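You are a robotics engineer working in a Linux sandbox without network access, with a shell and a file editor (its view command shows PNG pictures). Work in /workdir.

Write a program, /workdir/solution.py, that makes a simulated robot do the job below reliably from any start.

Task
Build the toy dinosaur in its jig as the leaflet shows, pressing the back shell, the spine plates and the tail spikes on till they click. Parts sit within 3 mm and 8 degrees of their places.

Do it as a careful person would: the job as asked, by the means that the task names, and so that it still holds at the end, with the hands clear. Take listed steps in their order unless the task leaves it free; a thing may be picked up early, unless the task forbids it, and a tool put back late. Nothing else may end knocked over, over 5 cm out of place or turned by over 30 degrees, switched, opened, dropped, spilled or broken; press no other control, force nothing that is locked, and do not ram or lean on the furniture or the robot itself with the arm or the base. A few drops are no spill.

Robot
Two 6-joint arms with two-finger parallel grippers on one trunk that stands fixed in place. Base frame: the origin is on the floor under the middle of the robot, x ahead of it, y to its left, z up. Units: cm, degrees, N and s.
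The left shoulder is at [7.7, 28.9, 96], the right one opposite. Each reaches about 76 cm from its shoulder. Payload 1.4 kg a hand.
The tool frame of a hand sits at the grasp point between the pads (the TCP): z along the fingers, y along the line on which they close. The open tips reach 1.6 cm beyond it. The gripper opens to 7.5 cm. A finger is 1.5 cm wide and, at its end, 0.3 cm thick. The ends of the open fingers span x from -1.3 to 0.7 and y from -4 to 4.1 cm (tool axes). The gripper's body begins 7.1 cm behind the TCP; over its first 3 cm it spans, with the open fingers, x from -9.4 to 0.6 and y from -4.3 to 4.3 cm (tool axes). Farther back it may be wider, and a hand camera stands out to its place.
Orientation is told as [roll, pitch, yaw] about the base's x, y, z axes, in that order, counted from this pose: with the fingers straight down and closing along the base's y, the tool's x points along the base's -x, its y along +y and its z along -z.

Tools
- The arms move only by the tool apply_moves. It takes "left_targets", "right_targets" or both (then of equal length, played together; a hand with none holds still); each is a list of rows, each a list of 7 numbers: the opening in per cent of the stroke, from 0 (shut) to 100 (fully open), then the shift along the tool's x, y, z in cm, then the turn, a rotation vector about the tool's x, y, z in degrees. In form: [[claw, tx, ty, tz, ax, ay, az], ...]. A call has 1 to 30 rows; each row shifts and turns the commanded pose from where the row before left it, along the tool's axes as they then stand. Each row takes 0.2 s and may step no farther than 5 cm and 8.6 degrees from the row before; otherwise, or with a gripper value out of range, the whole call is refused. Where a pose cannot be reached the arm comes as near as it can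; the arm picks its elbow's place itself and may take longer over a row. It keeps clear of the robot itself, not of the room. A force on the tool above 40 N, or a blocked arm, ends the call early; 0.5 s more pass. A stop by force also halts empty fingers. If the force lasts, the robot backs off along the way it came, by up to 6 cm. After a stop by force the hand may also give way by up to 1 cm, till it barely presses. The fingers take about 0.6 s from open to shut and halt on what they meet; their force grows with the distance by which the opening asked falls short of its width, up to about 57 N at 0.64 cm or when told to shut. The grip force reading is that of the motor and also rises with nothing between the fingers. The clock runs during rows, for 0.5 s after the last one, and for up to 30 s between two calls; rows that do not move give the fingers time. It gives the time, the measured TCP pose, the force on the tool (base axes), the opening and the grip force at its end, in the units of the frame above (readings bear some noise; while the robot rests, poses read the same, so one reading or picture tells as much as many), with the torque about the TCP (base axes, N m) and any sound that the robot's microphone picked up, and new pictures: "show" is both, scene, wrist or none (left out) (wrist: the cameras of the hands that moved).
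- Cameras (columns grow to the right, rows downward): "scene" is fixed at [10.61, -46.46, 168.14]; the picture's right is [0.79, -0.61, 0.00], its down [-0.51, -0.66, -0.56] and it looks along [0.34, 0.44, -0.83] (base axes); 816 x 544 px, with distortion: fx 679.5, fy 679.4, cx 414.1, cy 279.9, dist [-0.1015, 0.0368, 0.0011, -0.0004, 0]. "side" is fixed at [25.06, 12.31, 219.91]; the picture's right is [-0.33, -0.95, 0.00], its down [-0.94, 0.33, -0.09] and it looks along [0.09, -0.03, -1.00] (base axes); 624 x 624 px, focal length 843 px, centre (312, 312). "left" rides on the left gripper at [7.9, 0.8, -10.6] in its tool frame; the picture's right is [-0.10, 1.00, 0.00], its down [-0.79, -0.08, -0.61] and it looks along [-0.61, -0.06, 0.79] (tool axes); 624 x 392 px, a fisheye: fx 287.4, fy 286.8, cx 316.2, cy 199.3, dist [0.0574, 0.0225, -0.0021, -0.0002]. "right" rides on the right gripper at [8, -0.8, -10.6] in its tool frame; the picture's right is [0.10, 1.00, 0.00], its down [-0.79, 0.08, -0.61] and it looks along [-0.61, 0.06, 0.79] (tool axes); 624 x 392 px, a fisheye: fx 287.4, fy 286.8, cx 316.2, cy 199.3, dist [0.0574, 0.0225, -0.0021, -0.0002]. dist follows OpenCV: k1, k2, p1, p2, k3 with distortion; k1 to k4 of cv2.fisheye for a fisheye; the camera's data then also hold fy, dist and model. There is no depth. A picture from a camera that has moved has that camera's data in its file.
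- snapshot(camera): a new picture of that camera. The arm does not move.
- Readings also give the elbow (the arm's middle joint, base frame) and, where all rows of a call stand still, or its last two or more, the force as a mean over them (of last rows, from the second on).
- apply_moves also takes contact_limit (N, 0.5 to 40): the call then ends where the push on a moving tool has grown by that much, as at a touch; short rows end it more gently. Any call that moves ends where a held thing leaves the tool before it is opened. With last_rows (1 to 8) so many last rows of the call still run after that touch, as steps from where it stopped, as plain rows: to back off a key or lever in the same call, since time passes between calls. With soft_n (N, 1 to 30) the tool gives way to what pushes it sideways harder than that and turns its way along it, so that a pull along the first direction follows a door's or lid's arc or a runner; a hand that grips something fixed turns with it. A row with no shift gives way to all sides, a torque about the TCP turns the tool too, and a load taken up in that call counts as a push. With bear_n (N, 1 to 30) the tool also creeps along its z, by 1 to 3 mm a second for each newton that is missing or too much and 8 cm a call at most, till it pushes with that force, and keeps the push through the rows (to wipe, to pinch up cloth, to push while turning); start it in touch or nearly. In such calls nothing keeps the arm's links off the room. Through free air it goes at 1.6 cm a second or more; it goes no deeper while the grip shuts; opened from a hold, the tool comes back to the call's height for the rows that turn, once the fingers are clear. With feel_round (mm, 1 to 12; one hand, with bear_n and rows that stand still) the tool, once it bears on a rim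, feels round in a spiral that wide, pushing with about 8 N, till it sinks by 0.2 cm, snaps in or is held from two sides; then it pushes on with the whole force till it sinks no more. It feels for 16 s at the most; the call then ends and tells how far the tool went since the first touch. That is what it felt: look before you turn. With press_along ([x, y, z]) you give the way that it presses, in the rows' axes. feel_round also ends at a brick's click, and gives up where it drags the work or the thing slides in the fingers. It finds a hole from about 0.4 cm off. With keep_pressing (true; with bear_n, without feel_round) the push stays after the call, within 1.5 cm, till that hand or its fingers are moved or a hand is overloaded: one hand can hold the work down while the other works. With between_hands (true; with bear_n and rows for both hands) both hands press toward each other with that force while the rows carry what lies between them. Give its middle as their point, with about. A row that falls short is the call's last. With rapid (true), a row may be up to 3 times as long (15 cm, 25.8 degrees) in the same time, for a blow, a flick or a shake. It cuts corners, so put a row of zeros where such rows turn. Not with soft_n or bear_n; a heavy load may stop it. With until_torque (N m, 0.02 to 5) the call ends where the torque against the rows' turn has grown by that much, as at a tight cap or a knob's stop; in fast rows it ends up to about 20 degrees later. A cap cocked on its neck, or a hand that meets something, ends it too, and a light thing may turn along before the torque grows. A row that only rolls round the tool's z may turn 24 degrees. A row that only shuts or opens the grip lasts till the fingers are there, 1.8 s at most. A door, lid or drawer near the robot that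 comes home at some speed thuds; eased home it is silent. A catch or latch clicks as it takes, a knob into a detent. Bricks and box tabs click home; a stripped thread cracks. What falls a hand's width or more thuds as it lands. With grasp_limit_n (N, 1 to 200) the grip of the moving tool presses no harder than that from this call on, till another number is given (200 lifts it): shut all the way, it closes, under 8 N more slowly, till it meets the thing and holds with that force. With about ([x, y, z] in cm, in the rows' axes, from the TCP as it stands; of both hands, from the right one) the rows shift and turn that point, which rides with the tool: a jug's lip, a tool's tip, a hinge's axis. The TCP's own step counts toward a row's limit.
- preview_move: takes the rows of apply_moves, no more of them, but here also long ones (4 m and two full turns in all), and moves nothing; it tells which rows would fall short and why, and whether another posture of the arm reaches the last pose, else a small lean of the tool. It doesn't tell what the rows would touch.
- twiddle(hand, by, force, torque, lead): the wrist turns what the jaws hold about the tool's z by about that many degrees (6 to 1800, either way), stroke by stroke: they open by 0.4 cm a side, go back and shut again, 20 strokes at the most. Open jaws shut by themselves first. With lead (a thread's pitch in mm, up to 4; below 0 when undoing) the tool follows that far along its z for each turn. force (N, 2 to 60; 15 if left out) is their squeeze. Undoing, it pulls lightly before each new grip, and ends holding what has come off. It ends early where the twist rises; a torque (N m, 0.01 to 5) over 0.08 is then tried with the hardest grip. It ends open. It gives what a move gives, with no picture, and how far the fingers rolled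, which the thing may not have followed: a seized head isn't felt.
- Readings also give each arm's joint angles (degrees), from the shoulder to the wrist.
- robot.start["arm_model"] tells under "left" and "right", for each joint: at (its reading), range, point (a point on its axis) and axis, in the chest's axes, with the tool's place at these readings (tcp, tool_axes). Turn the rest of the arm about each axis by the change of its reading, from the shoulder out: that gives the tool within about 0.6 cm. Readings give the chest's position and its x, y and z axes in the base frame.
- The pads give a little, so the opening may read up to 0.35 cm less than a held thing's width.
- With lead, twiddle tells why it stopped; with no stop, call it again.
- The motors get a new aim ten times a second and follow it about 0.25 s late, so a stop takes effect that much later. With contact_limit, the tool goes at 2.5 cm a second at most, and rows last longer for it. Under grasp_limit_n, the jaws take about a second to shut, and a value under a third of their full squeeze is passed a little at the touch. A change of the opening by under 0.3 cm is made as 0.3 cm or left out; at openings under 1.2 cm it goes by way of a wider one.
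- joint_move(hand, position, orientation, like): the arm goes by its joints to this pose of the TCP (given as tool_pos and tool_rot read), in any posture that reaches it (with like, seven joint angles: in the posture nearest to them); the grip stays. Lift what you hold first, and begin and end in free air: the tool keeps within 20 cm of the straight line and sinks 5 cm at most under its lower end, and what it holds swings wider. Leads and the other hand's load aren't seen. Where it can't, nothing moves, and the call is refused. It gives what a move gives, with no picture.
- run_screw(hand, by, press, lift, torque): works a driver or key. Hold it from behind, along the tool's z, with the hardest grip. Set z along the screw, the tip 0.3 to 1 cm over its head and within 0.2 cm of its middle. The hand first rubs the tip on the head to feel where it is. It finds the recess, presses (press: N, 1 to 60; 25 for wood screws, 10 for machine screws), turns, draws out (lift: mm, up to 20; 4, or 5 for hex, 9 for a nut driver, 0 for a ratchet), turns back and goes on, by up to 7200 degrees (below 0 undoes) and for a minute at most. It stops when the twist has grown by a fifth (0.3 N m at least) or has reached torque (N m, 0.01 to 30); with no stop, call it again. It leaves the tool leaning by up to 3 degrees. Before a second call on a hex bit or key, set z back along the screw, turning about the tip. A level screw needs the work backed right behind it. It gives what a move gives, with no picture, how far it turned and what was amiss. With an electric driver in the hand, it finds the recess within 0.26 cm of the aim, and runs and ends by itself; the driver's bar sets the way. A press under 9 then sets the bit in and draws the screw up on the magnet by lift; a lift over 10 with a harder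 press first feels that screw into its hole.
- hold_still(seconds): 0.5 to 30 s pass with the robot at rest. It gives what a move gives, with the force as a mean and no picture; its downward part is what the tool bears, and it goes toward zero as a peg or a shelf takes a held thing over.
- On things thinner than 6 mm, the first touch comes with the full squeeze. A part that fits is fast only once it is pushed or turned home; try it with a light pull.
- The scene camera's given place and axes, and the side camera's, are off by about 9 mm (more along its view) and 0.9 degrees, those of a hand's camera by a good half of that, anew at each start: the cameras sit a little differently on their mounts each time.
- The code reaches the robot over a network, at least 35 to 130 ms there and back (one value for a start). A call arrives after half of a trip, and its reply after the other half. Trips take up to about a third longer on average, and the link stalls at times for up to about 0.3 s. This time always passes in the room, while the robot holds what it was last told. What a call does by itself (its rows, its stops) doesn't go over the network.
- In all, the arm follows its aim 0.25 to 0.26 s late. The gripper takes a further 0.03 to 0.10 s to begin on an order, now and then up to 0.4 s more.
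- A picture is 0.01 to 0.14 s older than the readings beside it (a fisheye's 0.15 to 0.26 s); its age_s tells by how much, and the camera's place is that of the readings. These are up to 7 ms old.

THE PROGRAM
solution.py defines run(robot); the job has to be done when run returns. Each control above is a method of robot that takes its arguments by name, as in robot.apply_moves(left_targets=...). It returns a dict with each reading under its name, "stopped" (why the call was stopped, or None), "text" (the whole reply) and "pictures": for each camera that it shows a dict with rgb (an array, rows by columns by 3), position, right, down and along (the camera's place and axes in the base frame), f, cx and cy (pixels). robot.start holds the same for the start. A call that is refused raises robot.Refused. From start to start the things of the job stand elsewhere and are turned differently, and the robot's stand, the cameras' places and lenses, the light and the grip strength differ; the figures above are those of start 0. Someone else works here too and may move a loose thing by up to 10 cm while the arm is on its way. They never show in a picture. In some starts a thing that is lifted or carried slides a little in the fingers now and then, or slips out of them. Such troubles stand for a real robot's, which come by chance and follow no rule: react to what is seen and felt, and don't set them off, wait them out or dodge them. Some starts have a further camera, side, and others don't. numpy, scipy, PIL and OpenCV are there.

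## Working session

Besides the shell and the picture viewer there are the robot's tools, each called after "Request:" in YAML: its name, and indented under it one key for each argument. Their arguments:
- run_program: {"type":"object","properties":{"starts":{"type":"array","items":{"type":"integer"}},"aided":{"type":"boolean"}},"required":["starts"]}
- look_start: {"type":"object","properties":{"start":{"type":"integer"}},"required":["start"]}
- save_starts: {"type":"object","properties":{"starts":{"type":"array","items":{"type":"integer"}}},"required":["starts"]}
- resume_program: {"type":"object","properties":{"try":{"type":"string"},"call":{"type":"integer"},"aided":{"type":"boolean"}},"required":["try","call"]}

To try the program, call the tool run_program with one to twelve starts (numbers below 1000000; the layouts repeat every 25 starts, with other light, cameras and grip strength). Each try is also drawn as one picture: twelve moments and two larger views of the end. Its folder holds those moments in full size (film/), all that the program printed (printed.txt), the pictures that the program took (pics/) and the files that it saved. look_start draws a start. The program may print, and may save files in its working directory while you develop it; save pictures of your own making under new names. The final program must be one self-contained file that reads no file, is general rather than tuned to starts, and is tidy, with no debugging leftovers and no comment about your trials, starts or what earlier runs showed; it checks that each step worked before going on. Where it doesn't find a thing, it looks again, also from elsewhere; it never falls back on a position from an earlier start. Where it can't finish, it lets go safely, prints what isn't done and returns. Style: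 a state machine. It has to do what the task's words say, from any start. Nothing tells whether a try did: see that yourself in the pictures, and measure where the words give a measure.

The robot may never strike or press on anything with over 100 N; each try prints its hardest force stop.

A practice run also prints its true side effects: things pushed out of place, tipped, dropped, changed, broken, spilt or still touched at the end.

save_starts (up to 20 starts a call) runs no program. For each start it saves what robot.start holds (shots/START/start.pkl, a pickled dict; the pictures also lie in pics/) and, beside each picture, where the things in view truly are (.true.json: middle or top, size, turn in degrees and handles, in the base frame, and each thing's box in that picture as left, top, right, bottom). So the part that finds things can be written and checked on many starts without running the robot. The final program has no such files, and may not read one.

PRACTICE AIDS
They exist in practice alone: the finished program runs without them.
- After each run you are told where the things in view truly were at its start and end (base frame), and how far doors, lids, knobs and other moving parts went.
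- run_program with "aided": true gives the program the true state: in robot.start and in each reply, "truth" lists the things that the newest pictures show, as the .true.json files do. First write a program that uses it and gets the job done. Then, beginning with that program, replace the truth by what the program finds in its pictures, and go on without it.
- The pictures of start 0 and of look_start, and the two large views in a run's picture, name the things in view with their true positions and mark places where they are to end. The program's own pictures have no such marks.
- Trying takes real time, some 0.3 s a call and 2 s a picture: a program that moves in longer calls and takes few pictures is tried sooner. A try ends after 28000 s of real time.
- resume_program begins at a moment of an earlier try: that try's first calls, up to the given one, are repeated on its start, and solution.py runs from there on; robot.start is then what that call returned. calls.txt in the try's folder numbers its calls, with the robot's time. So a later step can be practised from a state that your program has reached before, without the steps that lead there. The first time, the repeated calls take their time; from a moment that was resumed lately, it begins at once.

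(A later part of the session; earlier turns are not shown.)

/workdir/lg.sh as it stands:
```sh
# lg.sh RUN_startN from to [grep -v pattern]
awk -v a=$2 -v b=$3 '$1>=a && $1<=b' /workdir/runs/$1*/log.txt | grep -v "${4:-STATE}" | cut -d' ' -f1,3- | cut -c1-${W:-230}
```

```bash
cd /workdir && cat src/g_scene.py && python3 dev/ev.py 041_start62 | fold -w 220 | tail -40
```

```text
# ---------------------------------------------------------------- the scene

ROUND_ABOUT = np.array([0 * X, -X, Y, X, -Y])


def neutral_balance(rgb):
    """The colour cast of a picture, judged by its nearly grey parts."""
    rgb = rgb[::3, ::3].reshape(-1, 3).astype(float)
    colours, cast = chroma(rgb[(rgb.mean(1) > 90) & (rgb.mean(1) < 235)]), np.zeros(2)
    for radius in (0.2, 0.12, 0.07, 0.05):
        near = np.linalg.norm(colours - cast, axis=1) < radius
        if near.sum() > 50:
            cast = np.median(colours[near], 0)
    return cast


def rough_jig_position(pictures, bench):
    """Where the jig's origin lies in the base frame, roughly, by the colours of mat and jig."""
    cell, height = 0.5, 72.8
    ground = flat(np.mgrid[0:90:cell, -95:95:cell].reshape(2, -1).T, height)
    patch = flat(np.mgrid[-22:22:cell, -54:46:cell].reshape(2, -1).T, 0)
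    painted = first_hit(bench, 500 * Z, unit(patch - 500 * Z))[1].reshape(88, 200)
    score = 0
    for picture in pictures:
        view = View(picture, camera_pose(picture), neutral_balance(picture["rgb"]))
        pixels = view.project(ground).reshape(180, 380, 2)
        colours = view.sample(pixels)
        seen = view.contains(pixels) & (colours.mean(2) > 70)
        for paint, weight in ((MAT, 1), (BLUE, 3)):
            match = ((paint_match(colours, paint) - 0.3) * seen).astype(np.float32)
            score += weight * cv2.matchTemplate(match, (painted == paint) - np.float32(0.3), cv2.TM_CCORR)
    x, y = np.unravel_index(np.argmax(score), score.shape)
    return np.array([x * cell + 22, y * cell - 95 + 54, height])


def leaflet_pose(views):
    """The pose that puts the leaflet's dark picture, seen from above, where the views show it."""
    def on_page(*rows):
        spots = np.vstack([np.linspace(*row) for row in rows])
        return np.c_[0.5 * spots[:, 1], -spots[:, 0], 0.866 * spots[:, 1]]

    dark = on_page(((1.5, 2.8), (18.7, 2.8), 8), ((1.5, 7.5), (18.7, 7.5), 8), ((-16.8, 5.9), (-4.5, 2.6), 5),
                   ((1.4, 4), (1.4, 6.5), 3), ((18.8, 4), (18.8, 6.5), 3))
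    light = on_page(((1.5, 1.8), (18.7, 1.8), 8), ((1.5, 8.5), (18.7, 8.5), 8), ((-16.8, 4.4), (-6, 1.8), 5),
                    ((0.4, 4), (0.4, 6.5), 3), ((19.8, 4), (19.8, 6.5), 3))
    shades = [np.where(v.open_pixels, np.log(v.image.mean(2) + 10), np.nan).astype(np.float32) for v in views]
    best = np.array([22.0, 0, 0])
    for span in ((9, 14, 12), (1, 1.2, 2)):
        tries = best + np.array(list(itertools.product(*map(np.linspace, -np.array(span), span, (25, 31, 11)))))
        frames = np.array([pose((x, y, TABLE_Z), rotation(Z * yaw)) for x, y, yaw in tries])
        score = 0
        for view, shade in zip(views, shades):
            a, b = (cv2.remap(shade, view.project(carry(frames, points)).astype(np.float32), None,
                              cv2.INTER_NEAREST, borderValue=np.nan) for points in (light, dark))
            score += np.nansum(np.clip(a - b, -0.5, 0.5), axis=1)
        best = tries[np.argmax(score)]
    return frames[np.argmax(score)] if score.max() > 12 else None


class Scene:
    """What is known of the table and the things on it."""

    def __init__(self):
        self.bench = make_bench()
        self.leaflet = Body(make_leaflet((4.5, 6, 0)), pose((20, -2, TABLE_Z)), "leaflet")
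        self.fixtures = [self.leaflet, WALL, TRAY]
        self.parts, self.last_seen = [], []
        self.flops = []  # (arm, pose of its tool) where something has gone wrong
        self.steps = make_steps()
        self.sites = [*itertools.chain(*self.steps), *make_rack_slots()]

    def bodies(self, *without):
        return [*self.bench, *self.fixtures, *(part for part in self.parts if part not in without)]

    def missing(self):
        return [kind for kind, count in COUNTS.items() if sum(part.name == kind for part in self.parts) < count]

    def overlaps(self, part):
        skin = carry(part.pose, part.shape.skin)
        return any(other.shape.clearance(carry(inverse(other.pose), skin), 0).min() < -0.35
                   for other in self.bodies(part) if other is not self.bench[1])

    def ground(self, points):
        """The height of the table or the bench under each point."""
        eye = 2000 * Z
        rays = unit(np.atleast_2d(points) - eye)
        return np.maximum(eye[2] + rays[:, 2] * first_hit(self.bench, eye, rays)[0], TABLE_Z).round(1)

    def resting(self, part, downs=None):
        """The nearest poses in which a part lies flat, one for each level under it."""
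        down = max((part.pose[:3, :3] @ unit(d) for d in downs or RESTS[part.name]), key=lambda d: -d[2])
        frame = twisted(part.pose, np.r_[0, 0, 0, turn_onto(down, -Z)], part.centre)
        skin, bottom = carry(frame, part.shape.skin), carry(frame, part.shape.corners)[:, 2].min()
        return [shifted(frame, Z * (h - bottom)) for h in np.unique(self.ground(skin[skin[:, 2] < bottom + 0.5]))]

    def nearest_rest(self, part, downs=None):
        return min(self.resting(part, downs), key=lambda frame: length(twist_between(frame, part.pose, part.pivot)[:3]))

    def seems_flat(self, part):
        """Whether a loose part is near a flat pose; it has to be nearer where it might lean on a step."""
        rest = self.nearest_rest(part)
        skin, twist = carry(rest, part.shape.skin), twist_between(part.pose, rest, part.pivot)
        steps = np.ptp(self.ground(skin[skin[:, 2] < skin[:, 2].min() + 1.2])) > 0
        return abs(twist[2]) < 0.3 and length(twist[3:]) < (3.5 if steps else 9)

    def measure(self, part, views, reaches=(8, 4), most=150):
        """Fits a loose part to the views. Returns how well they bear that out."""
        pairs, bodies, rests = [(v, part) for v in views if v.faces(part)], self.bodies(), self.resting(part)
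        part.prior = (blend(rests[0], rests[-1], 0.5), stiffness([1, 1, 0.5 if len(rests) > 1 else 0.2], [5, 5, 15]))
        outlines = fit(pairs, [part], bodies, reaches, most)
        part.lies_flat = self.seems_flat(part)
        if part.lies_flat:
            part.prior = (self.nearest_rest(part), stiffness([1, 1, 0.015], [0.4, 0.4, 15]))
            outlines = fit(pairs, [part], bodies, (5, 3), most)
        return support(outlines)

    def locate(self, view, bodies):
        """Fits the view to the bench. Returns how well the picture bears that out."""
        pairs, start = [(view, body) for body in self.bench], view.pose
        spread = np.sqrt(np.diag(np.linalg.inv(view.prior[1])))
        if spread.max() < 0.5:
            quality = support(fit(pairs, [view], bodies, (8, 4)))
            if quality > 0.45:
                return quality
        lost = spread[:3].max() > 1.2
        for shift in ROUND_ABOUT if lost else ROUND_ABOUT[:1]:
            view.pose = shifted(start, 3 * shift)
            pan_onto(view, self.bench, bodies, 20 if shift.any() else 50)
            quality = (least_support if lost else support)(fit(pairs, [view], bodies, (20, 10, 5, 4)))
            if quality > 0.45:
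                break
        return quality

    def expectation(self, part, view):
        """The prior of a part's pose. Its height and tilt follow from what it rests on; a low view can't tell its range."""
        if part.site is not None:
            return part.site.pose if part.name in ("spike", *PLATES) else part.site.ideal, stiffness(*PLAY[part.name])
        if part.lies_flat:
            sight = unit(part.centre - view.eye)
            spread = [0.4 * sight[2] ** 2 + 0.01, 0.4, 0.015]
            return self.nearest_rest(part), stiffness(spread, [0.4, 0.4, 5], rotation(Z * heading(sight)))
        return part.pose, stiffness([0.3, 0.3, 0.08], 3)

    def track(self, part, view, bodies):
        """Fits a known part, with all that is fast on it, to a view. It may have slid in its place, or rolled."""
        starts, fits, reaches = [part.pose], [], (10, 5)
        part.lies_flat = part.site is None and (part.lies_flat or self.seems_flat(part))
        if part.name == "spike" and part.lies_flat:
            rests = [self.nearest_rest(part, [down]) for down in RESTS[part.name]]
            starts += [rest @ pose(Y * roll) for rest in rests for roll in (0, -0.6, 0.6)]
        if part.site is not None:
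            starts, reaches = [shifted(self.expectation(part, view)[0], Y * slide) for slide in (0, -0.2, 0.2)], (6, 4)
        pairs, bias = [(view, other) for other in self.parts if other.root is part], 0.08 * (part.site is None)
        for part.pose in starts:
            part.prior = self.expectation(part, view)
            fits.append((support(fit(pairs, [part], bodies, reaches)), part.pose, part.prior))
        part.quality, part.pose, part.prior = max(fits, key=lambda found: found[0] + bias * (found is fits[0]))

    def refine(self, view, parts, bodies):
        """Fits these parts, those that they sit on, and the view itself."""
        hosts = [part.site.host.part for part in parts if part.root is part and part.site and part.site.host]
        before = {part.root: part.root.pose for part in (*hosts, *parts)}
        for part in before:
            self.track(part, view, bodies)
            if part.quality < 0.35:
                part.pose = before[part]
        seen = [part for part in before if part.quality >= 0.35]
        if seen:
            pairs = [(view, body) for body in self.bench + [part for part in self.parts if part.root in seen]]
            view.quality = support(fit(pairs, [view, *seen], bodies, (4, 3)))
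        return before  # dev

    def has_moved(self, part, view, motion):
        """Whether a part, with all that is fast on it, fits a view better if it has moved like this."""
        before, pairs = part.pose, [(view, other) for other in self.parts if other.root is part]
        part.pose = motion @ before
        part.prior = (part.pose, stiffness([0.4, 0.4, 0.25], 6))
        quality = support(fit(pairs, [part], self.bodies(), (12, 6, 4)))
        note('  lifted? %.2f %.2f' % (part.quality, quality), show(twist_between(before, part.pose, part.pivot)))  # dev
        moved = quality > part.quality + 0.05 and part.centre[2] > carry(before, part.shape.centre)[2] + 0.4
        part.pose = before
        return moved

    def look(self, arm, *parts):
        """Takes a picture, and corrects by it the poses of the hand and of these parts."""
        view, bodies = arm.view(), self.bodies() + gripper(arm.partner.pose, arm.partner.width)
        view.quality = self.locate(view, bodies)
        self.before = {part: part.pose for part in self.parts}  # dev
        self.refine(view, parts, bodies)
        prior = arm.pose  # dev
        if view.quality > 0.45:
            arm.calibration.learn(view.pose @ inverse(arm.mount), view.covariance)
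        view.pose = arm.pose @ arm.mount
        belief(self, arm)  # dev
        note(' look#%d %.2f' % (pictures(), view.quality), show(twist_between(prior, arm.pose)), *('| %s %.2f %s' % (p.name, p.quality, show(twist_between(f, p.pose, p.pivot))) for p, f in self.before.items() if p in parts and p.root is p or p.root is p and p is not arm.held and np.abs(p.pose - f).max() > 1e-6))  # dev
        return view

    def forget(self, part):
        self.last_seen.append(part.centre * [1, 1, 0])
        part.move_to(part.pose)
        self.parts.remove(part)

    def is_gone(self, view, part):
        """Whether a view plainly shows that a part is not where it was."""
        pixels = np.argwhere(cv2.erode(view.covered_by([part]), np.ones((3, 3))) & view.open_pixels)[:, ::-1]
        if len(pixels) < 60 or unit(view.eye - part.centre)[2] < 0.35:
            return False
        pixels = pixels[::len(pixels) // 200 + 1]
        free = first_hit([part, *self.bodies(part), *view.screens], view.eye, view.rays(pixels))[2] == 0
        return free.mean() > 0.7 and paint_match(view.sample(pixels[None, free])[0], part.paint).mean() < 0.2

    def review(self, view, *without):
        """Forgets the loose parts that have been moved. Returns whether there were any."""
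        gone = [part for part in self.parts
                if part not in without and not part.fixed and view.faces(part, 35) and self.is_gone(view, part)]
        for part in gone:
            note('GONE', part.name, part.centre)  # dev
            self.forget(part)
        return bool(gone)

    def balance_colours(self, arm, view):
        """Sets a camera's colour balance by the mat in one of its pictures."""
        points = flat(np.mgrid[-16:15:1.5, -46:38:1.5].reshape(2, -1).T)
        pixels = view.project(points)
        seen = view.contains(pixels) & (first_hit(self.bench + view.blockers, view.eye, unit(points - view.eye))[1] == MAT)
        arm.balance = arm.balance + np.median(chroma(view.sample(pixels[None, seen])[0]), 0) - MAT_CHROMA
== 041_start62 | 50 belly l0 e0 | 99 leg l2 e0 | 159 leg l1 e1 | 222 leg l9 e1 | 285 leg l2 e1 | 351 head r6->[-8.7 3.1 0. ] X(0.79 0.9mm 1d) | 399 head l0 e0 | 456 tail l0 e1 | 526 back l7->[-2. 20. 0.6] <554 back slipp
ed out> | 567 back l7->[-2. 20. 0.6] | 624 back l2 e2 p20S | 719 small@back r7->medium@back f0 | 773 small@back l1 X(0.62 0.5mm 2d) f6 X(0.56 0.6mm 0d) e0 p13S | 875 medium@back r6 e1 p17S | 939 large@back r5 e0 p13S | 1
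000 medium@back r3 <1018 r1 (right hand): force@tool passed its> <1024 REPLAN cost 6.4 to small@back [0. 0. 0> X(0.76 1.6mm 2d) f-0 | 1066 medium@back l1 X(0.67 1.6mm 1d) e2 p13S | 1133 small@back r2 f0 p17S | 1193 small
@head r9->medium@tail X(0.68 0.6mm 1d) e0 | 1247 small@head l2 f-4 <1312 small is not where it should be> | 1318 small@head r14->rack f7 X(0.52 0.6mm 1d) f0 | 1410 small@head l8 e2 e0 X(0.68 0.5mm 1d) e1 e-1 e-0 p7 <1580
 small is not where it should be> <1588 GONE small [7.55 6.2 0.25]> <1603 GONE small [7.52 6.26 0.25]> <1646 no small is to be seen> <1674 GONE small [7.61 6.19 0.25]> <1717 no small is to be seen> <1744 GONE small [7.61
 6.2 0.25]> <1787 no small is to be seen> <1815 GONE small [7.6 6.19 0.25]> <1858 no small is to be seen> <1886 GONE small [7.61 6.18 0.25]> <1929 no small is to be seen> <1956 GONE small [7.61 6.19 0.25]> <1999 no small
 is to be seen> <2027 GONE small [7.61 6.19 0.25]> <2070 no small is to be seen> <2098 GONE small [7.61 6.19 0.25]> <2141 no small is to be seen> <2169 GONE small [7.62 6.19 0.25]> <2212 no small is to be seen>
```

```bash
cd /workdir && W=230 bash lg.sh 041_start62 1190 1590 | head -120
```

```text
1193  look#1193 0.73 [0.4 -0.8 -0.2|-0.0 -0.0 -0.1] | belly 0.60 [-0.4 1.0 -0.0|0.8 0.3 0.6]
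1193 PLAN small plate on the head right cost 9.0 from [ 10.5 -40.8   1.8] to medium plate on the tail [0. 0. 0.]  [[0.0, -1.0, 0.0], [-0.26, 0.0, -0.97], [0.35, 0.0, 2.17]]
1196  look#1196 0.81 [-0.6 0.3 0.5|0.1 0.1 -0.0] | small plate 0.95 [0.0 -0.0 -0.0|-0.1 -0.9 2.0]
1203  look#1203 0.83 [-1.0 -0.1 0.1|0.1 0.2 0.0] | small plate 0.87 [-0.1 -0.1 0.0|0.4 1.2 -0.3]
1208   lower 13,-5,128 -1,-5,93 3,-5,65 13,-5,36 7,-5,18 -0,0,-4 -15,2,45 -14,-1,20 -13,-1,14 -8,-1,12 -9,-1,4 -4,-1,-1
1208   at grasp [-0.4 -0.1 -0.1|-0.1 -1.4 0.2]
1210   width 0.39 of 0.5 force 60.4
1211  look#1211 0.84 [-0.1 0.1 -0.4|0.0 0.0 0.0] | small plate 0.88 [-0.1 0.0 -0.0|-0.3 -2.0 0.4]
1211   grasp [0.1 -0.0 -0.3|-0.7 -0.2 -0.1] glimpse [-0.1 0.0 0.3|-0.3 0.2 -0.2]
1217  look#1217 0.78 [-0.4 -0.2 -1.0|-0.1 0.1 0.0] | tail 0.89 [0.0 1.0 -0.0|-0.3 0.3 1.1] | belly 0.52 [0.1 -0.2 0.0|-0.2 -0.2 -0.1]
1217   held 0.69 [-0.3 -0.2 -1.0|-0.2 0.5 0.1] w 0.39
1219  look#1219 0.59 [-0.7 -0.7 -0.6|-0.1 0.0 -0.0]
1220  look#1220 0.87 [-0.1 -0.0 0.2|0.0 0.0 -0.0]
1221   EXAMINE 2 0.68 [-0.2 -0.2 -0.5|-0.0 -1.2 0.1] [0.67 0.66 0.69 0.68 0.67 0.69 0.68 0.68 0.67]
1228  look#1228 0.80 [0.1 -0.0 0.2|-0.1 -0.1 -0.0] | tail 0.85 [-0.0 -0.1 0.0|-0.0 0.1 -0.1] | belly 0.53 [-0.4 -1.0 0.0|-0.0 0.2 0.4]
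1238   enter -4,-6,5 -5,-6,3 > [0.5 0.1 -0.3|-0.1 -0.6 -0.1] -2 b-3 b-3 [0.5 0.1 -0.3|-0.1 -0.6 -0.1] 1.9
1240  look#1240 0.80 [-0.5 0.0 0.2|-0.1 0.0 0.0] | tail 0.87 [-0.1 -0.7 0.0|-0.4 -0.4 -0.0] | belly 0.53 [0.1 -0.2 -0.0|-0.1 -0.0 -0.1]
1240   seat [0.1 0.6 0.1|-0.2 -0.6 0.0] axes [ 0.  1. -0.]
1247  look#1247 0.86 [-0.4 -0.3 -1.0|-0.1 0.2 -0.0] | small plate 0.94 [0.2 0.3 0.5|0.4 -0.1 0.0] | tail 0.88 [0.1 0.1 -0.0|0.7 0.5 0.2]
1247 PLAN small plate on the head left cost 2.4 from [-0.1 -8.5  7.4] to small plate on the head [ 0. -0.  0.]  [[0.0, 1.0, 0.0], [0.26, 0.0, -0.97], [-0.35, 0.0, 2.17]]
1251  look#1251 0.80 [-0.9 -0.8 0.2|0.1 0.0 0.0] | small plate 0.90 [-0.0 -0.8 -0.3|-0.2 0.1 -0.0] | tail 0.73 [0.0 -0.1 0.0|-0.4 -0.2 -0.1]
1258  look#1258 0.79 [-0.0 0.2 -0.1|0.0 0.0 0.0] | small plate 0.39 [-0.0 0.5 0.8|1.2 3.2 1.1] | tail 0.69 [0.3 0.3 -0.0|1.2 7.8 0.1]
1261   lower 5,4,153 7,-1,89 6,-3,53 -16,-3,19 -22,5,-13 -32,2,26 4,-2,26 5,-4,24 -3,2,0
1261   at grasp [-0.3 0.2 0.0|-1.0 -3.2 -0.2]
1263   width 0.39 of 0.5 force 60.1
1264  look#1264 0.81 [-0.0 -0.0 0.1|0.1 -0.0 0.0] | small plate 0.19 [0.0 0.0 0.0|0.0 0.0 0.0] | tail 0.70 [0.9 0.7 -0.0|-1.4 -2.7 -0.6]
1264   grasp [-0.1 -0.7 -0.6|3.2 1.1 -0.9] glimpse [-0.0 0.2 0.5|-0.1 -0.0 0.1]
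1267  look#1267 0.75 [-0.2 0.4 -0.9|0.1 0.1 0.1] | tail 0.82 [-0.8 -1.2 0.0|0.4 -6.6 0.3] | belly 0.65 [0.9 0.6 -0.0|0.5 -0.6 -0.5]
1267   lifted? 0.82 0.68 [0.5 5.4 7.7|-1.3 0.7 -0.1]
1271  look#1271 0.76 [0.4 0.4 0.1|-0.0 -0.0 0.2] | head 0.80 [-0.2 -1.2 -0.0|0.5 -3.0 0.5] | belly 0.55 [-0.8 1.6 0.0|0.6 1.7 0.4]
1271   held 0.71 [-0.7 0.5 -0.1|-0.8 -3.1 0.4] w 0.39
1280  look#1280 0.75 [-0.3 -0.0 0.2|0.1 0.0 -0.0] | head 0.67 [-0.1 -0.0 0.0|-0.1 -0.3 0.1] | belly 0.48 [0.0 0.2 0.0|-0.1 0.5 0.4]
1298   enter -3,-2,7 5,-3,4 > [4.1 -0.8 6.7|-0.3 -0.9 -0.0] -36 b66 f5,6,-4(12) f6,7,-5(14) f6,8,-6(21) f12,7,-8(33) b-41 [9.7 -1.5 -4.1|-0.2 -1.6 0.0] 2.0
1300  look#1300 0.72 [0.4 0.8 0.2|0.1 -0.0 0.0] | head 0.27 [0.0 0.0 0.0|0.0 0.0 0.0] | belly 0.43 [-0.4 0.0 -0.0|0.4 -1.6 1.8]
1300   seat [10.6 -0.9 -4.2|-0.2 -1.9 0.1] axes [-0. -1.  0.]
1302  look#1302 0.71 [-0.3 0.3 -0.6|0.1 0.1 0.0] | head 0.32 [0.0 0.0 0.0|0.0 0.0 0.0] | belly 0.42 [0.6 -0.1 0.0|-0.3 0.4 0.4]
1302   lifted? 0.32 0.37 [-0.4 2.1 12.7|0.8 11.5 7.1]
1302   CAME ALONG
1312  look#1312 0.70 [-0.1 0.1 0.2|-0.0 0.1 0.0] | small plate 0.00 [0.0 0.0 0.0|0.0 0.0 0.0] | head 0.42 [-2.7 0.7 -0.0|1.1 16.2 4.0]
1312 MISHAP the small plate is not where it should be
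1318 PLAN small plate on the head right cost 13.6 from [ 10.5 -25.8   1.8] to rack [0. 0. 0.]  [[0.0, -1.0, 0.0], [0.13, 0.0, -0.99], [-0.03, 0.0, 2.11]]
1322  look#1322 0.72 [-0.3 -1.8 -0.2|0.2 0.2 0.0] | small plate 0.93 [-0.0 0.3 -0.0|-0.1 -0.6 -0.0]
1328  look#1328 0.71 [-0.5 -0.3 -0.2|-0.0 0.1 -0.0] | small plate 0.89 [0.1 -0.5 -0.1|0.0 -0.6 0.7]
1330   lower 4,-4,131 12,0,99 4,1,51 -4,1,20 -14,-0,3 -19,2,50 -15,2,23 -28,-2,-13
1330   at grasp [-2.8 -0.2 -1.3|0.0 1.2 -0.2]
1332   width 0.39 of 0.5 force 60.2
1333  look#1333 0.74 [-0.3 -0.3 -0.1|0.0 0.1 -0.0] | small plate 0.82 [-0.4 0.4 -0.1|0.3 -0.1 -1.4]
1333   grasp [0.4 -0.1 -0.9|-0.7 0.2 1.1] glimpse [-1.5 0.2 2.2|-0.2 -0.0 0.1]
1339  look#1339 0.76 [-0.6 -0.4 -0.8|0.1 0.3 0.1]
1339   held 0.81 [-0.5 -0.0 0.7|-0.2 0.2 -0.1] w 0.39
1346  look#1346 0.75 [0.2 -0.3 0.6|-0.0 0.0 -0.1]
1364   enter -1,4,31 -13,5,3 > [-1.4 0.4 7.0|-0.0 0.2 0.2] -39 b66 f1,-11,2(12) f2,-1,2(13) f8,-7,2(22) f12,-2,1(28) f36,-26,1(37) f31,-15,-0(28) f42,-14,4(44) f41,-12,3(43) b67 [-3.0 4.4 6.7|1.1 0.4 0.6] 4.7
1366  look#1366 0.73 [-0.3 -0.6 -0.3|0.1 0.2 0.0]
1366   seat [-3.1 4.3 7.2|1.4 0.5 0.6] axes [-0.  1. -0.]
1370  look#1370 0.78 [-0.2 -0.4 -0.6|-0.1 0.1 0.0]
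1370   held 0.84 [-0.6 0.0 0.9|-0.1 -0.0 -0.2] w 0.39
1373  look#1373 0.75 [-0.6 -0.4 0.0|-0.0 0.1 -0.1]
1374  look#1374 0.77 [-0.3 0.3 -0.1|0.1 0.1 0.1]
1376   EXAMINE 2 0.52 [-0.6 -0.1 -0.2|-0.4 -1.2 0.1] [0.51 0.48 0.53 0.52 0.49 0.51 0.52 0.48 0.51]
1383  look#1383 0.73 [-0.1 0.2 0.4|0.0 -0.0 0.0]
1401   enter 8,1,10 -6,-1,2 > [-0.5 -1.5 7.1|-0.2 -0.1 -0.0] -41 b68 f4,-5,0(12) f2,1,-2(16) f11,-24,1(24) f14,-21,-1(21) f20,-14,-0(41) f21,1,-50(46) b-1 [-0.6 -0.1 -0.1|0.9 -0.0 -0.3] 4.0
1403  look#1403 0.73 [0.0 -0.4 0.0|0.0 0.1 -0.0]
1403   seat [-0.5 0.2 0.3|1.2 0.1 -0.3] axes [-0.  1. -0.]
1410  look#1410 0.76 [-0.7 -0.3 -0.9|0.0 0.2 0.1] | small plate 0.94 [-0.5 0.2 -0.0|0.6 -0.3 0.7]
1410 PLAN small plate on the head left cost 7.8 from [  5.  -25.7   1.8] to small plate on the head [0. 0. 0.]  [[0.0, -1.0, 0.0], [-0.79, 0.0, -0.61], [0.84, 0.0, 1.99]]
1414  look#1414 0.74 [-0.8 -1.2 0.7|0.0 -0.0 -0.0] | small plate 0.83 [-0.3 -0.5 0.0|-1.0 1.6 -2.0]
1420  look#1420 0.64 [-0.6 -0.8 0.1|-0.0 -0.2 0.1] | small plate 0.64 [-0.3 -0.0 0.0|1.2 -0.1 -0.5]
1422   lower 8,15,155 -5,23,68 -16,9,16 7,-8,2 3,-13,45 -1,-7,20 -5,-3,4
1422   at grasp [-0.5 -0.3 0.4|-1.8 0.0 0.3]
1424   width 0.39 of 0.5 force 60.4
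1425  look#1425 0.61 [0.4 0.8 -0.2|0.0 -0.1 0.1] | small plate 0.58 [0.6 0.1 0.1|-1.0 -0.5 -0.8]
1425   grasp [-0.5 -0.3 0.3|0.7 0.7 0.8] glimpse [-0.6 -0.0 0.1|0.3 -1.4 0.2]
1431  look#1431 0.73 [0.0 -0.7 1.5|-0.1 0.0 0.1] | head 0.47 [-0.2 1.4 0.0|1.8 -9.7 -0.7] | belly 0.51 [0.0 0.4 0.1|0.2 -0.2 -0.2]
1431   held 0.49 [-0.0 0.1 0.6|-0.0 -1.1 -0.5] w 0.39
1438  look#1438 0.77 [-0.0 0.4 0.6|0.1 -0.0 0.1] | head 0.31 [0.0 0.0 0.0|0.0 0.0 0.0] | belly 0.51 [-0.9 0.8 -0.0|-0.1 0.5 -0.8]
1451   enter 4,-2,6 -23,0,-2 > [2.3 0.4 1.7|-0.3 -0.7 -0.2] -42 b17 b17 [2.3 0.4 1.7|-0.3 -0.7 -0.2] 3.6
1453  look#1453 0.75 [0.2 -0.0 0.3|0.1 0.0 0.0] | head 0.29 [0.0 0.0 0.0|0.0 0.0 0.0] | belly 0.47 [-0.0 0.0 -0.0|-0.2 -0.6 -0.7]
1453   seat [3.5 0.4 2.1|-0.2 -1.1 -0.2] axes [ 0.1 -1.   0. ]
1455  look#1455 0.67 [-0.3 0.0 -0.3|0.0 0.1 0.0] | head 0.35 [2.3 1.5 -0.1|-0.7 7.3 -1.6] | belly 0.53 [-0.0 -0.3 0.0|0.4 0.6 -0.0]
1455   lifted? 0.35 0.29 [6.7 1.7 16.0|-10.1 -6.5 10.3]
1457  look#1457 0.72 [0.0 -0.1 0.1|0.0 -0.0 0.0] | head 0.43 [0.5 0.8 0.0|-0.4 -4.2 0.3] | belly 0.52 [0.7 -0.3 0.1|0.2 -0.4 0.7]
1457   held 0.52 [-0.2 0.2 0.6|-0.1 -1.6 -0.5] w 0.39
1463  look#1463 0.78 [0.1 0.1 0.5|0.1 -0.1 0.0] | head 0.34 [0.0 0.0 0.0|0.0 0.0 0.0] | belly 0.55 [-0.6 0.6 -0.0|-0.3 0.4 -0.7]
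1475   enter -4,9,21 -7,8,1 > [3.7 1.3 -0.4|-0.2 -1.2 -0.0] -41 b-4 b-4 [3.7 1.3 -0.4|-0.2 -1.2 -0.0] 5.9
1477  look#1477 0.76 [0.4 0.0 0.4|-0.0 -0.1 0.0] | head 0.32 [0.0 0.0 0.0|0.0 0.0 0.0] | belly 0.50 [0.4 -0.4 -0.0|-0.3 -0.3 -0.8]
1477   seat [4.9 1.4 0.4|-0.3 -1.6 -0.0] axes [ 0. -1.  0.]
1479  look#1479 0.77 [-0.4 0.0 -0.3|0.0 0.1 0.0] | head 0.33 [0.0 0.0 0.0|0.0 0.0 0.0] | belly 0.50 [0.2 0.1 0.0|0.2 0.3 0.2]
1479   lifted? 0.33 0.29 [1.8 3.1 6.8|5.9 7.4 0.7]
1481  look#1481 0.72 [0.2 -0.2 0.4|-0.0 -0.0 -0.0] | head 0.41 [-0.1 1.2 -0.0|-0.9 -3.5 1.0] | belly 0.53 [-0.1 -1.2 0.0|-0.0 -0.5 -0.3]
1483  look#1483 0.70 [-1.7 1.2 0.5|0.2 -0.0 0.1]
1484  look#1484 0.86 [0.2 0.1 0.1|0.0 -0.0 0.0]
1485   EXAMINE 2 0.68 [0.5 0.1 -0.2|-0.3 0.8 0.1] [0.67 0.66 0.68 0.67 0.65 0.68 0.67 0.64 0.68]
1493  look#1493 0.77 [-0.0 0.3 0.4|0.1 -0.0 0.0] | head 0.28 [0.0 0.0 0.0|0.0 0.0 0.0] | belly 0.48 [-0.1 1.0 -0.0|-0.0 0.3 0.1]
1506   enter 2,4,5 0,6,-5 > [3.7 0.1 0.8|-0.0 -1.1 -0.4] -55 b8 b8 [3.7 0.1 0.8|-0.0 -1.1 -0.4] 3.9
1508  look#1508 0.74 [0.1 0.0 0.3|-0.0 -0.0 0.1] | head 0.31 [0.0 0.0 0.0|0.0 0.0 0.0] | belly 0.49 [0.7 0.4 -0.0|-0.3 -0.3 0.0]
1508   seat [5.1 0.1 1.4|-0.1 -1.5 -0.3] axes [ 0. -1.  0.]
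1510  look#1510 0.67 [-0.1 -0.2 -0.2|0.0 0.1 -0.0] | head 0.36 [0.0 -2.3 -0.0|1.1 15.3 0.1] | belly 0.49 [-0.4 -0.7 0.0|0.4 0.7 -0.3]
1510   lifted? 0.36 0.20 [4.0 4.5 15.0|2.4 -4.4 -0.9]
1512  look#1512 0.73 [0.1 0.1 0.1|-0.0 0.0 0.1] | head 0.44 [0.1 1.0 0.0|-0.6 -9.4 0.6] | belly 0.57 [-0.1 -1.1 0.0|-0.1 -0.7 -0.4]
1512   held 0.46 [-0.2 -0.0 0.2|0.1 -2.1 0.2] w 0.39
1520  look#1520 0.76 [0.1 0.2 0.7|0.1 -0.0 0.0] | head 0.32 [0.0 0.0 0.0|0.0 0.0 0.0] | belly 0.54 [0.1 1.1 -0.0|0.0 0.6 0.4]
1530   enter 3,-1,18 -1,-1,-2 > [4.1 1.1 -1.3|0.2 -0.8 0.1] 0 b-13 b-13 [4.1 1.1 -1.3|0.2 -0.8 0.1] 1.7
1532  look#1532 0.76 [-0.0 0.2 0.3|0.1 -0.0 -0.0] | head 0.28 [0.0 0.0 0.0|0.0 0.0 0.0] | belly 0.54 [-0.0 0.5 -0.0|-0.3 -0.6 0.1]
1532   seat [4.0 1.4 -1.2|0.3 -0.8 0.1] axes [ 0.1 -1.   0. ]
1535  look#1535 0.76 [-0.3 0.1 -0.2|0.0 0.1 0.0] | head 0.18 [0.0 0.0 0.0|0.0 0.0 0.0] | belly 0.55 [-0.7 0.3 0.0|0.3 0.2 1.4]
1535   lifted? 0.18 0.20 [4.2 -6.6 11.4|-2.9 -2.7 8.2]
1537  look#1537 0.76 [0.0 -0.2 0.2|-0.0 0.0 0.0] | head 0.26 [0.0 0.0 0.0|0.0 0.0 0.0] | belly 0.55 [0.1 -1.1 0.0|0.1 0.0 0.0]
1537   held 0.55 [-0.2 0.0 0.3|0.2 -0.8 -0.3] w 0.39
1542  look#1542 0.74 [0.3 -0.1 0.7|0.0 -0.1 -0.0] | head 0.17 [0.0 0.0 0.0|0.0 0.0 0.0] | belly 0.50 [-0.1 0.6 -0.1|-0.4 0.1 0.1]
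1557   enter -0,-2,6 -1,-4,-8 > [1.7 0.7 -1.4|-0.0 -0.5 -0.2] 0 b-14 b-14 [1.7 0.7 -1.4|-0.0 -0.5 -0.2] 1.9
1559  look#1559 0.74 [-0.2 0.1 0.7|0.0 0.0 0.1] | head 0.19 [0.0 0.0 0.0|0.0 0.0 0.0] | belly 0.50 [-0.4 0.3 0.0|0.2 0.2 -0.5]
1559   seat [1.4 0.8 -0.8|-0.0 -0.5 -0.2] axes [ 0.1 -1.   0. ]
1560   press 7 [3.1 10.4 -16.6|3.7 -0.9 0.2] [1.0, -0.5, 3.4] []
1567  look#1567 0.77 [-0.2 0.1 -0.5|0.0 0.1 0.0] | head 0.22 [0.0 0.0 0.0|0.0 0.0 0.0] | belly 0.55 [1.5 1.1 -0.0|-0.2 -0.7 -0.3]
1567   lifted? 0.22 0.32 [4.9 4.7 12.6|-3.3 1.0 6.0]
1567   CAME ALONG
1577  look#1577 0.78 [-0.0 0.3 0.2|0.1 0.0 0.1] | small plate 0.00 [0.0 0.0 0.0|0.0 0.0 0.0]
1577 PRESS left cost 1.5 [[0.0, 1.0, 0.0], [-0.13, 0.0, -0.99], [0.03, 0.0, 2.11]]
1580  look#1580 0.74 [1.3 0.2 0.4|-0.0 -0.2 0.1] | small plate 0.00 [0.0 0.0 0.0|0.0 0.0 0.0] | head 0.61 [-3.3 0.3 0.0|0.5 1.5 -1.9]
1580 MISHAP the small plate is not where it should be
```

```bash
cd /workdir && python3 dev/ev.py 041_start67 | fold -w 220 | tail -12; python3 dev/ev.py 041_start65 | fold -w 220 | tail -12; cat src/b1_models.py | sed -n 1,175p
```

```text
== 041_start67 | 50 belly l0 <54 belly is not where it should be> | 60 belly l0 e0 | 110 leg l2 e0 | 171 leg l3 e0 | 236 leg l8->[-2. 20.6 0. ] | 279 leg l2 X(0.74 0.3mm 1d) e-0 | 341 leg l14->[ 9.5 11.7 0. ] | 385 leg l
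5 e0 | 442 head r4->[-8.7 -8.9 0. ] | 486 head l0 e1 | 545 tail r1 e0 | 607 back l14->[-10.4 20.1 0.7]rough | 669 back l2 e3 p20S | 770 small@back r8->medium@back e-0 | 818 small@back l1 <849 small is jammed> | 851 small
@back l2 f-0 p17S | 913 medium@back r8->small@back f6 f-0 | 1012 medium@back l1 e2 p17S | 1078 large@back r11->medium@back X(0.69 1.3mm 5d) e0 | 1132 large@back l2 f1 p17S | 1200 medium@back r6 f1 p17S | 1278 small@back 
r5 X(0.68 1.3mm 1d) f6 e0 p17S | 1378 small@head r15->medium@tail X(0.79 1.5mm 6d) <1401 small has slid in fingers> <1406 REPLAN cost 11.7 to medium@tail [0. 0.> f13 e0 | 1463 small@head l3 <1478 small is not where it sh
ould be> | 1491 small@head r31->medium@tail X(0.67 1.7mm 7d) <1516 small has slid in fingers> <1521 REPLAN cost 14.5 to medium@tail [0. 0.> H f11 X(0.44 0.5mm 1d) f9 H f6 X(0.48 0.2mm 1d) H f8 H X(0.66 0.6mm 2d) f6 <1779
 small does not go in> <1785 REPLAN cost 17.6 to medium@tail [0. 0.> H f8 X(0.53 0.2mm 1d) f9 f7 | 1929 small@head l24 <1943 fingers missed small> <1954 GONE small [ 8.21 -0.31 0.25]> | 2010 small@head linf->[ 5.1 -1. 1.
2] <2010 no small is within reach> <2068 no small is to be seen> <2139 no small is to be seen> | 2210 small@head linf->[6.9 2.1 0.3] <2210 no small is within reach> | 2272 small@head r48->medium@tail X(0.52 0.9mm 1d) H H
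 X(0.57 0.4mm 2d) H X(0.42 5.1mm 5d) <2355 small has slid in fingers> <2360 REPLAN cost 43.7 to medium@tail [0. 0.> f13 f16 X(0.52 4.5mm 5d) <2432 small has slid in fingers> <2437 REPLAN cost 50.0 to None [-10.8 -3.5 0> 
X(0.57 1.5mm 3d)
== 041_start65 | 52 belly l0 e-0 | 102 leg l2 e0 | 160 leg l1 e0 | 222 leg l3 X(0.70 0.7mm 0d) e0 | 288 leg l6->[-10.8 7.5 0. ] X(0.75 1.1mm 0d) | 338 leg l2 e0 | 395 head l2 e0 | 453 tail r5 H e1 | 538 back l8->[ 4. 24.
 0.6] | 590 back l2 e2 p20S | 681 small@back r8->medium@back f-0 | 733 small@back l1 X(0.70 2.6mm 4d) e1 p17S | 799 medium@back l5 <812 fingers don't get round medium> | 817 medium@back r8 e1 p17S | 877 large@back r9 X(0
.67 4.2mm 2d) <907 large has slid in fingers> <909 REPLAN cost 55.4 to None [-9.8 4.4 0.6> | 935 large@back l14->medium@back f6 f6 X(0.43 2.5mm 1d) f6 f6 f6 X(0.50 0.1mm 1d) f6 f6 f6 X(0.48 0.2mm 1d) f6 <1317 large does 
not go in> <1323 REPLAN cost 10.2 to small@tail [0. 0. > X(0.64 0.3mm 1d) e2 <1363 large is not where it should be> | 1386 large@back linf->[ 4.5 -12.9 1.1] <1386 no large is within reach> | 1402 large@back r20->[-10.2 1
. 0.5] X(0.71 2.4mm 3d) | 1453 large@back l16->small@back e2 <1516 large is not where it should be> | 1524 large@back linf->[ -0. -10.2 1.3] <1524 no large is within reach> | 1536 large@back linf->[ -0. -10.2 1.3] <1536 
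no large is within reach> | 1559 large@back linf->[ -0. -10.2 1.3] <1559 no large is within reach> | 1582 large@back linf->[ -0. -10.2 1.3] <1582 no large is within reach> | 1593 large@back linf->[ -0. -10.2 1.3] <1593 n
o large is within reach>


# ---------------------------------------------------------------- shapes

def box(x0, x1, y0, y1, z0, z1):
    return np.array(list(itertools.product((x0, x1), (y0, y1), (z0, z1))), float)


def loft(rings, paint):
    return [(np.vstack(pair), paint) for pair in zip(rings, rings[1:])]


def circle(centre, radius, corners=12):
    """A level circle that runs clockwise, as the rim of a hole does."""
    angle = -np.linspace(0, 2 * np.pi, corners + 1)
    return np.asarray(centre, float) + radius * np.c_[np.cos(angle), np.sin(angle), 0 * angle]


def rectangle(x0, x1, y0, y1, z):
    return np.array([(x0, y0, z), (x1, y0, z), (x1, y1, z), (x0, y1, z), (x0, y0, z)], float)


# Per level z of a finger: its back edge (x) and its inner and outer face (y).
FINGER_LEVELS = [(1.63, -0.42, 0, 0.36), (0.9, -1.05, 0, 0.47), (0.2, -1.62, 0, 0.58), (-0.52, -2.1, 0, 0.69),
                 (-2.33, -3.87, 0.14, 1.43), (-3.25, -4.7, 0.22, 1.8), (-4.15, -5.95, 0.3, 2.17),
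                 (-5.9, -9.4, 0.45, 2.7)]
FINGERTIP, PAD_EDGE = FINGER_LEVELS[0][0], 0.75
FINGERS = [Shape(loft([box(back, 0.42, side * inner, side * outer, z, z)[::2]
                       for z, back, inner, outer in FINGER_LEVELS], DARK)) for side in (1, -1)]
PALM = Shape([(box(-9.4, 0.6, -4.4, 4.4, -11, -6.9), DARK), (box(-9, 0.8, -6.4, 6.4, -7, -5.6), DARK)])


def gripper(tool, width):
    return [Body(FINGERS[0], tool @ pose(Y * width / 2), "finger"),
            Body(FINGERS[1], tool @ pose(-Y * width / 2), "finger"), Body(PALM, tool, "palm")]


def oval(a, b, power=2.0, corners=16):
    """A superellipse with these half axes, as rows of two coordinates."""
    angle = np.linspace(0, 2 * np.pi, corners, endpoint=False)
    ring = np.c_[np.cos(angle), np.sin(angle)].round(9)
    return np.sign(ring) * np.abs(ring) ** (2 / power) * [a, b]


def section(x, half_width, bottom, top, power=2.0, corners=16):
    ring = oval(half_width, (top - bottom) / 2, power, corners) + [0, (top + bottom) / 2]
    return np.insert(ring, 0, x, axis=1)


def level(z, half_depth, half_width, power=2.0, corners=16, x=0.0, y=0.0):
    return np.insert(oval(half_depth, half_width, power, corners) + [x, y], 2, z, axis=1)


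def stud(height, neck, reach, flange, thickness):
    """A flanged stud that stands out along -x."""
    return [(np.vstack([section(x, radius, height - radius, height + radius) for x in ends]), GREEN)
            for radius, ends in ((neck, (0.05, -reach)), (flange, (-reach, -reach - thickness)))]


def boss(x, z, paint):
    return np.vstack([level(h, 0.93, 0.48, 2.9, 12, x) for h in (z, z - 1.2)]), paint


def slot(x, z):
    return rectangle(x - 0.43, x + 0.43, -0.18, 0.18, z)[::-1], Z


def mirrored(points):
    return [np.asarray(points, float) * [x, y, 1] for x in (1, -1) for y in (1, -1)]


def flat(points, z=0.0):
    return np.insert(np.asarray(points, float), 2, z, axis=1)


def make_bench():
    """Jig, mat and racks. The origin lies on the mat under the cradle; the head end is +y."""
    jig = [(box(-2.6, 2.6, -6.87, 6.87, 1, 3.8), WHITE), (box(-5.44, 5.44, -19.46, 15.96, 0, 1), BLUE),
           (box(-4.71, -3.3, 10.22, 14.23, 1, 1.01), WHITE), (box(-4.71, -3.3, -18.02, -14.01, 1, 1.01), WHITE)]
    jig_rims = [(rectangle(-2.6, 2.6, -6.87, 6.87, 3.8), Z)]
    for half, y0, y1 in ((1.65, 11.04, 13.51), (2.19, -17.99, -14.33)):
        jig.append((box(-half, half, y0, y1, 1, 4.2), WHITE))
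        jig += [(box(side * half, side * (half - 0.35), y0, y1, 4.2, 4.69), WHITE) for side in (1, -1)]
        top = rectangle(0.35 - half, half - 0.35, y0, y1, 4.2)
        jig_rims += [(top[:2], Z), (top[2:4], Z)]
    racks = [(3.5, 11.98, -42.75, -23.77), (-3, 0, -40.75, -24.76)]
    rack_rims = [(rectangle(*rack, 1.2), Z) for rack in racks]
    rack_rims += [(circle((-1.5, -38.76 + 4 * k, 1.2), 0.26), Z) for k in range(4)]
    mat = [(box(*MAT_EDGES, TABLE_Z, 0), MAT), (box(-17.04, -15.61, -45.78, -36.77, 0, 0.01), WHITE)]
    return [Body(Shape(jig, jig_rims), np.eye(4), "jig"), Body(Shape(mat), np.eye(4), "mat"),
            Body(Shape([(box(*rack, 0, 1.2), WHITE) for rack in racks], rack_rims), np.eye(4), "racks")]


def make_leaflet(leeway=(0, 0, 0)):
    """The leaflet on its stand, swollen by a leeway. The origin is the middle of its lower edge."""
    corners = np.vstack([box(0, 20, -21, 21, 0, 0.5), box(15, 15.5, -21, 21, 26.5, 26.5)])
    return Shape([(np.vstack([corners + shift for shift in mirrored(leeway)]), WHITE)])


def make_belly():
    """The origin is the middle of the top face; x runs along the shell."""
    stations = [(4.37, 2.71, 2.6), (5.22, 2.6, 2.42), (5.98, 2.25, 2.24), (6.54, 1.79, 1.87), (6.8, 1.24, 1.38)]
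    notch = 0.88

    def wall(x, width, depth, z):
        return x, width * (1 - (z / depth) ** 3.8) ** (1 / 3.8), -z

    keel = [wall(*s, notch + (s[2] - notch) * share) for s in stations for share in (0, 0.3, 0.6, 0.85, 0.97)]
    edge = [(3.61, 2.71, 2.6)] + stations
    corner = [wall(*s, z) for s in edge for z in (0, notch)] + [*box(3.61, 6.8, 0.51, 0.51, -notch, 0)[::1]]
    pieces = [np.vstack(mirrored(keel)), box(-2.79, 2.79, -2.7, 2.7, -notch, 0), *mirrored(corner)]
    middle = [(2.11, 0), (2.11, 2.34), (2.79, 2.34), (2.79, 2.7), (0, 2.7)]
    end = [(3.61, 2.34), (4.39, 2.34), (4.39, 1.09), (6.44, 1.09), (6.44, 0.51), (6.8, 0.51),
           *[s[:2] for s in edge[::-1]], (3.61, 2.34)]
    rims = [(line[::way], Z) for face in (middle, end) for line, way in zip(mirrored(flat(face)), (1, -1, -1, 1))]
    rims += [(circle(centre, 0.23), Z) for centre in mirrored((*PEG, 0))]
    return Shape([(piece, CREAM) for piece in pieces], rims)


def make_back():
    """The origin is the middle of the face that meets the belly."""
    plan = np.vstack(mirrored(flat([(0.675, 1), (0.778, 0.957), (0.937, 0.718), (0.985, 0.533), (1, 0.4)])))
    rings = [plan * [a, b, 0] + Z * z for z, a, b in ((0, 6.79, 2.68), (0.78, 6.8, 2.66), (1.56, 6.53, 2.52),
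                                                      (2.27, 5.93, 2.0), (3.05, 4.12, 1.3), (3.5, 2.13, 0.43))]
    pegs = [(np.vstack([level(z, 0.2, 0.2, 2, 8, x, y) for z in (0.1, -0.6)]), TEAL)
            for x, y, _ in mirrored((*PEG, 0))]
    return Shape(loft(rings[:4], TEAL) + [(np.vstack(rings[3:]), TEAL)] + pegs
                 + [boss(*s, TEAL) for s in BACK_SLOTS], [slot(*s) for s in BACK_SLOTS])


def make_leg():
    """The origin lies under the flat inner face; x points to the toes."""
    rings = [level(z, a, b, 2.6, 20, a) for z, a, b in (
        (0, 0.96, 1.14), (0.1, 0.98, 1.18), (1.39, 0.77, 0.89), (2.33, 0.8, 0.97), (3.56, 0.885, 1.29),
        (4.67, 0.885, 1.29), (5.35, 0.705, 0.98), (5.7, 0.39, 0.4))]
    return Shape([(np.vstack(rings[a:b]), GREEN) for a, b in ((0, 3), (2, 4), (3, 6), (5, 8))]
                 + stud(4.35, 0.35, 0.54, 0.62, 0.21))


def make_head():
    """The origin lies under the face that carries the stud; x points to the snout."""
    rings = [section(*s, 2.83, 20) for s in (
        (0, 1.19, 0, 2.58), (2.08, 1.0, 0.32, 2.42), (3.63, 0.865, 0.38, 2.12), (4.89, 1.07, 0, 2.24),
        (6.41, 0.915, 0.05, 1.75), (7.48, 0.63, 0.15, 1.27), (7.81, 0.24, 0.44, 0.97))]
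    return Shape([(np.vstack(rings[a:b]), GREEN) for a, b in ((0, 2), (1, 3), (2, 4), (3, 5), (4, 7))]
                 + stud(1.05, 0.45, 0.52, 0.775, 0.2) + [boss(*NECK_SLOT, GREEN)], [slot(*NECK_SLOT)])


def make_tail():
    """The origin lies under the face that carries the stud; x points to the club."""
    rings = [section(*s, 20) for s in (
        (0, 1.185, 0, 2.59, 2.85), (3.23, 1.005, 0.03, 2.14, 2.85), (6.21, 0.825, 0.04, 1.57, 2.85),
        (7.27, 1.595, 0, 1.45, 4.8), (11.22, 1.595, 0, 1.47, 4.8), (12.07, 0.7, 0.37, 1.13, 4.8),
        (12.19, 0.25, 0.51, 0.93, 4.8))]
    return Shape([(np.vstack(rings[a:b]), GREEN) for a, b in ((0, 3), (2, 4), (3, 7))]
                 + stud(1.05, 0.45, 0.52, 0.775, 0.2) + [boss(*s, GREEN) for s in TAIL_SLOTS],
                 [slot(*s) for s in TAIL_SLOTS] + [(circle(hole, 0.225), Z) for hole in CLUB_HOLES])


def make_plate(half_width, height, paint):
    """The origin is the middle of the shoulder over the tab; x runs along the plate."""
    edge = [(0.7, 0.15, 0), (half_width, 0.15, 0.466 * height), (0.16, 0.15, height)]
    face = [(0.64, 0.25, 0.06), (half_width - 0.08, 0.25, 0.466 * height), (0.11, 0.25, height - 0.08)]
    return Shape([(np.vstack(mirrored(edge + face)), paint), (box(-0.4, 0.4, -0.15, 0.15, -0.7, 0.1), paint)])


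def make_spike():
    """The origin is the middle of the shoulder over the pin."""
    body = np.vstack([level(z, r, r) for z, r in ((0, 0.6), (0.9, 0.6), (2.58, 0.15))])
    return Shape([(body, CREAM), (np.vstack([level(z, 0.2, 0.2, 2, 8) for z in (0.1, -0.63)]), CREAM)])


TABLE_Z = -0.8
MAT_EDGES = (-17.46, 15.42, -47.21, 38.73)
TABLE_EDGES = (-21, 45, -66, 54)
```

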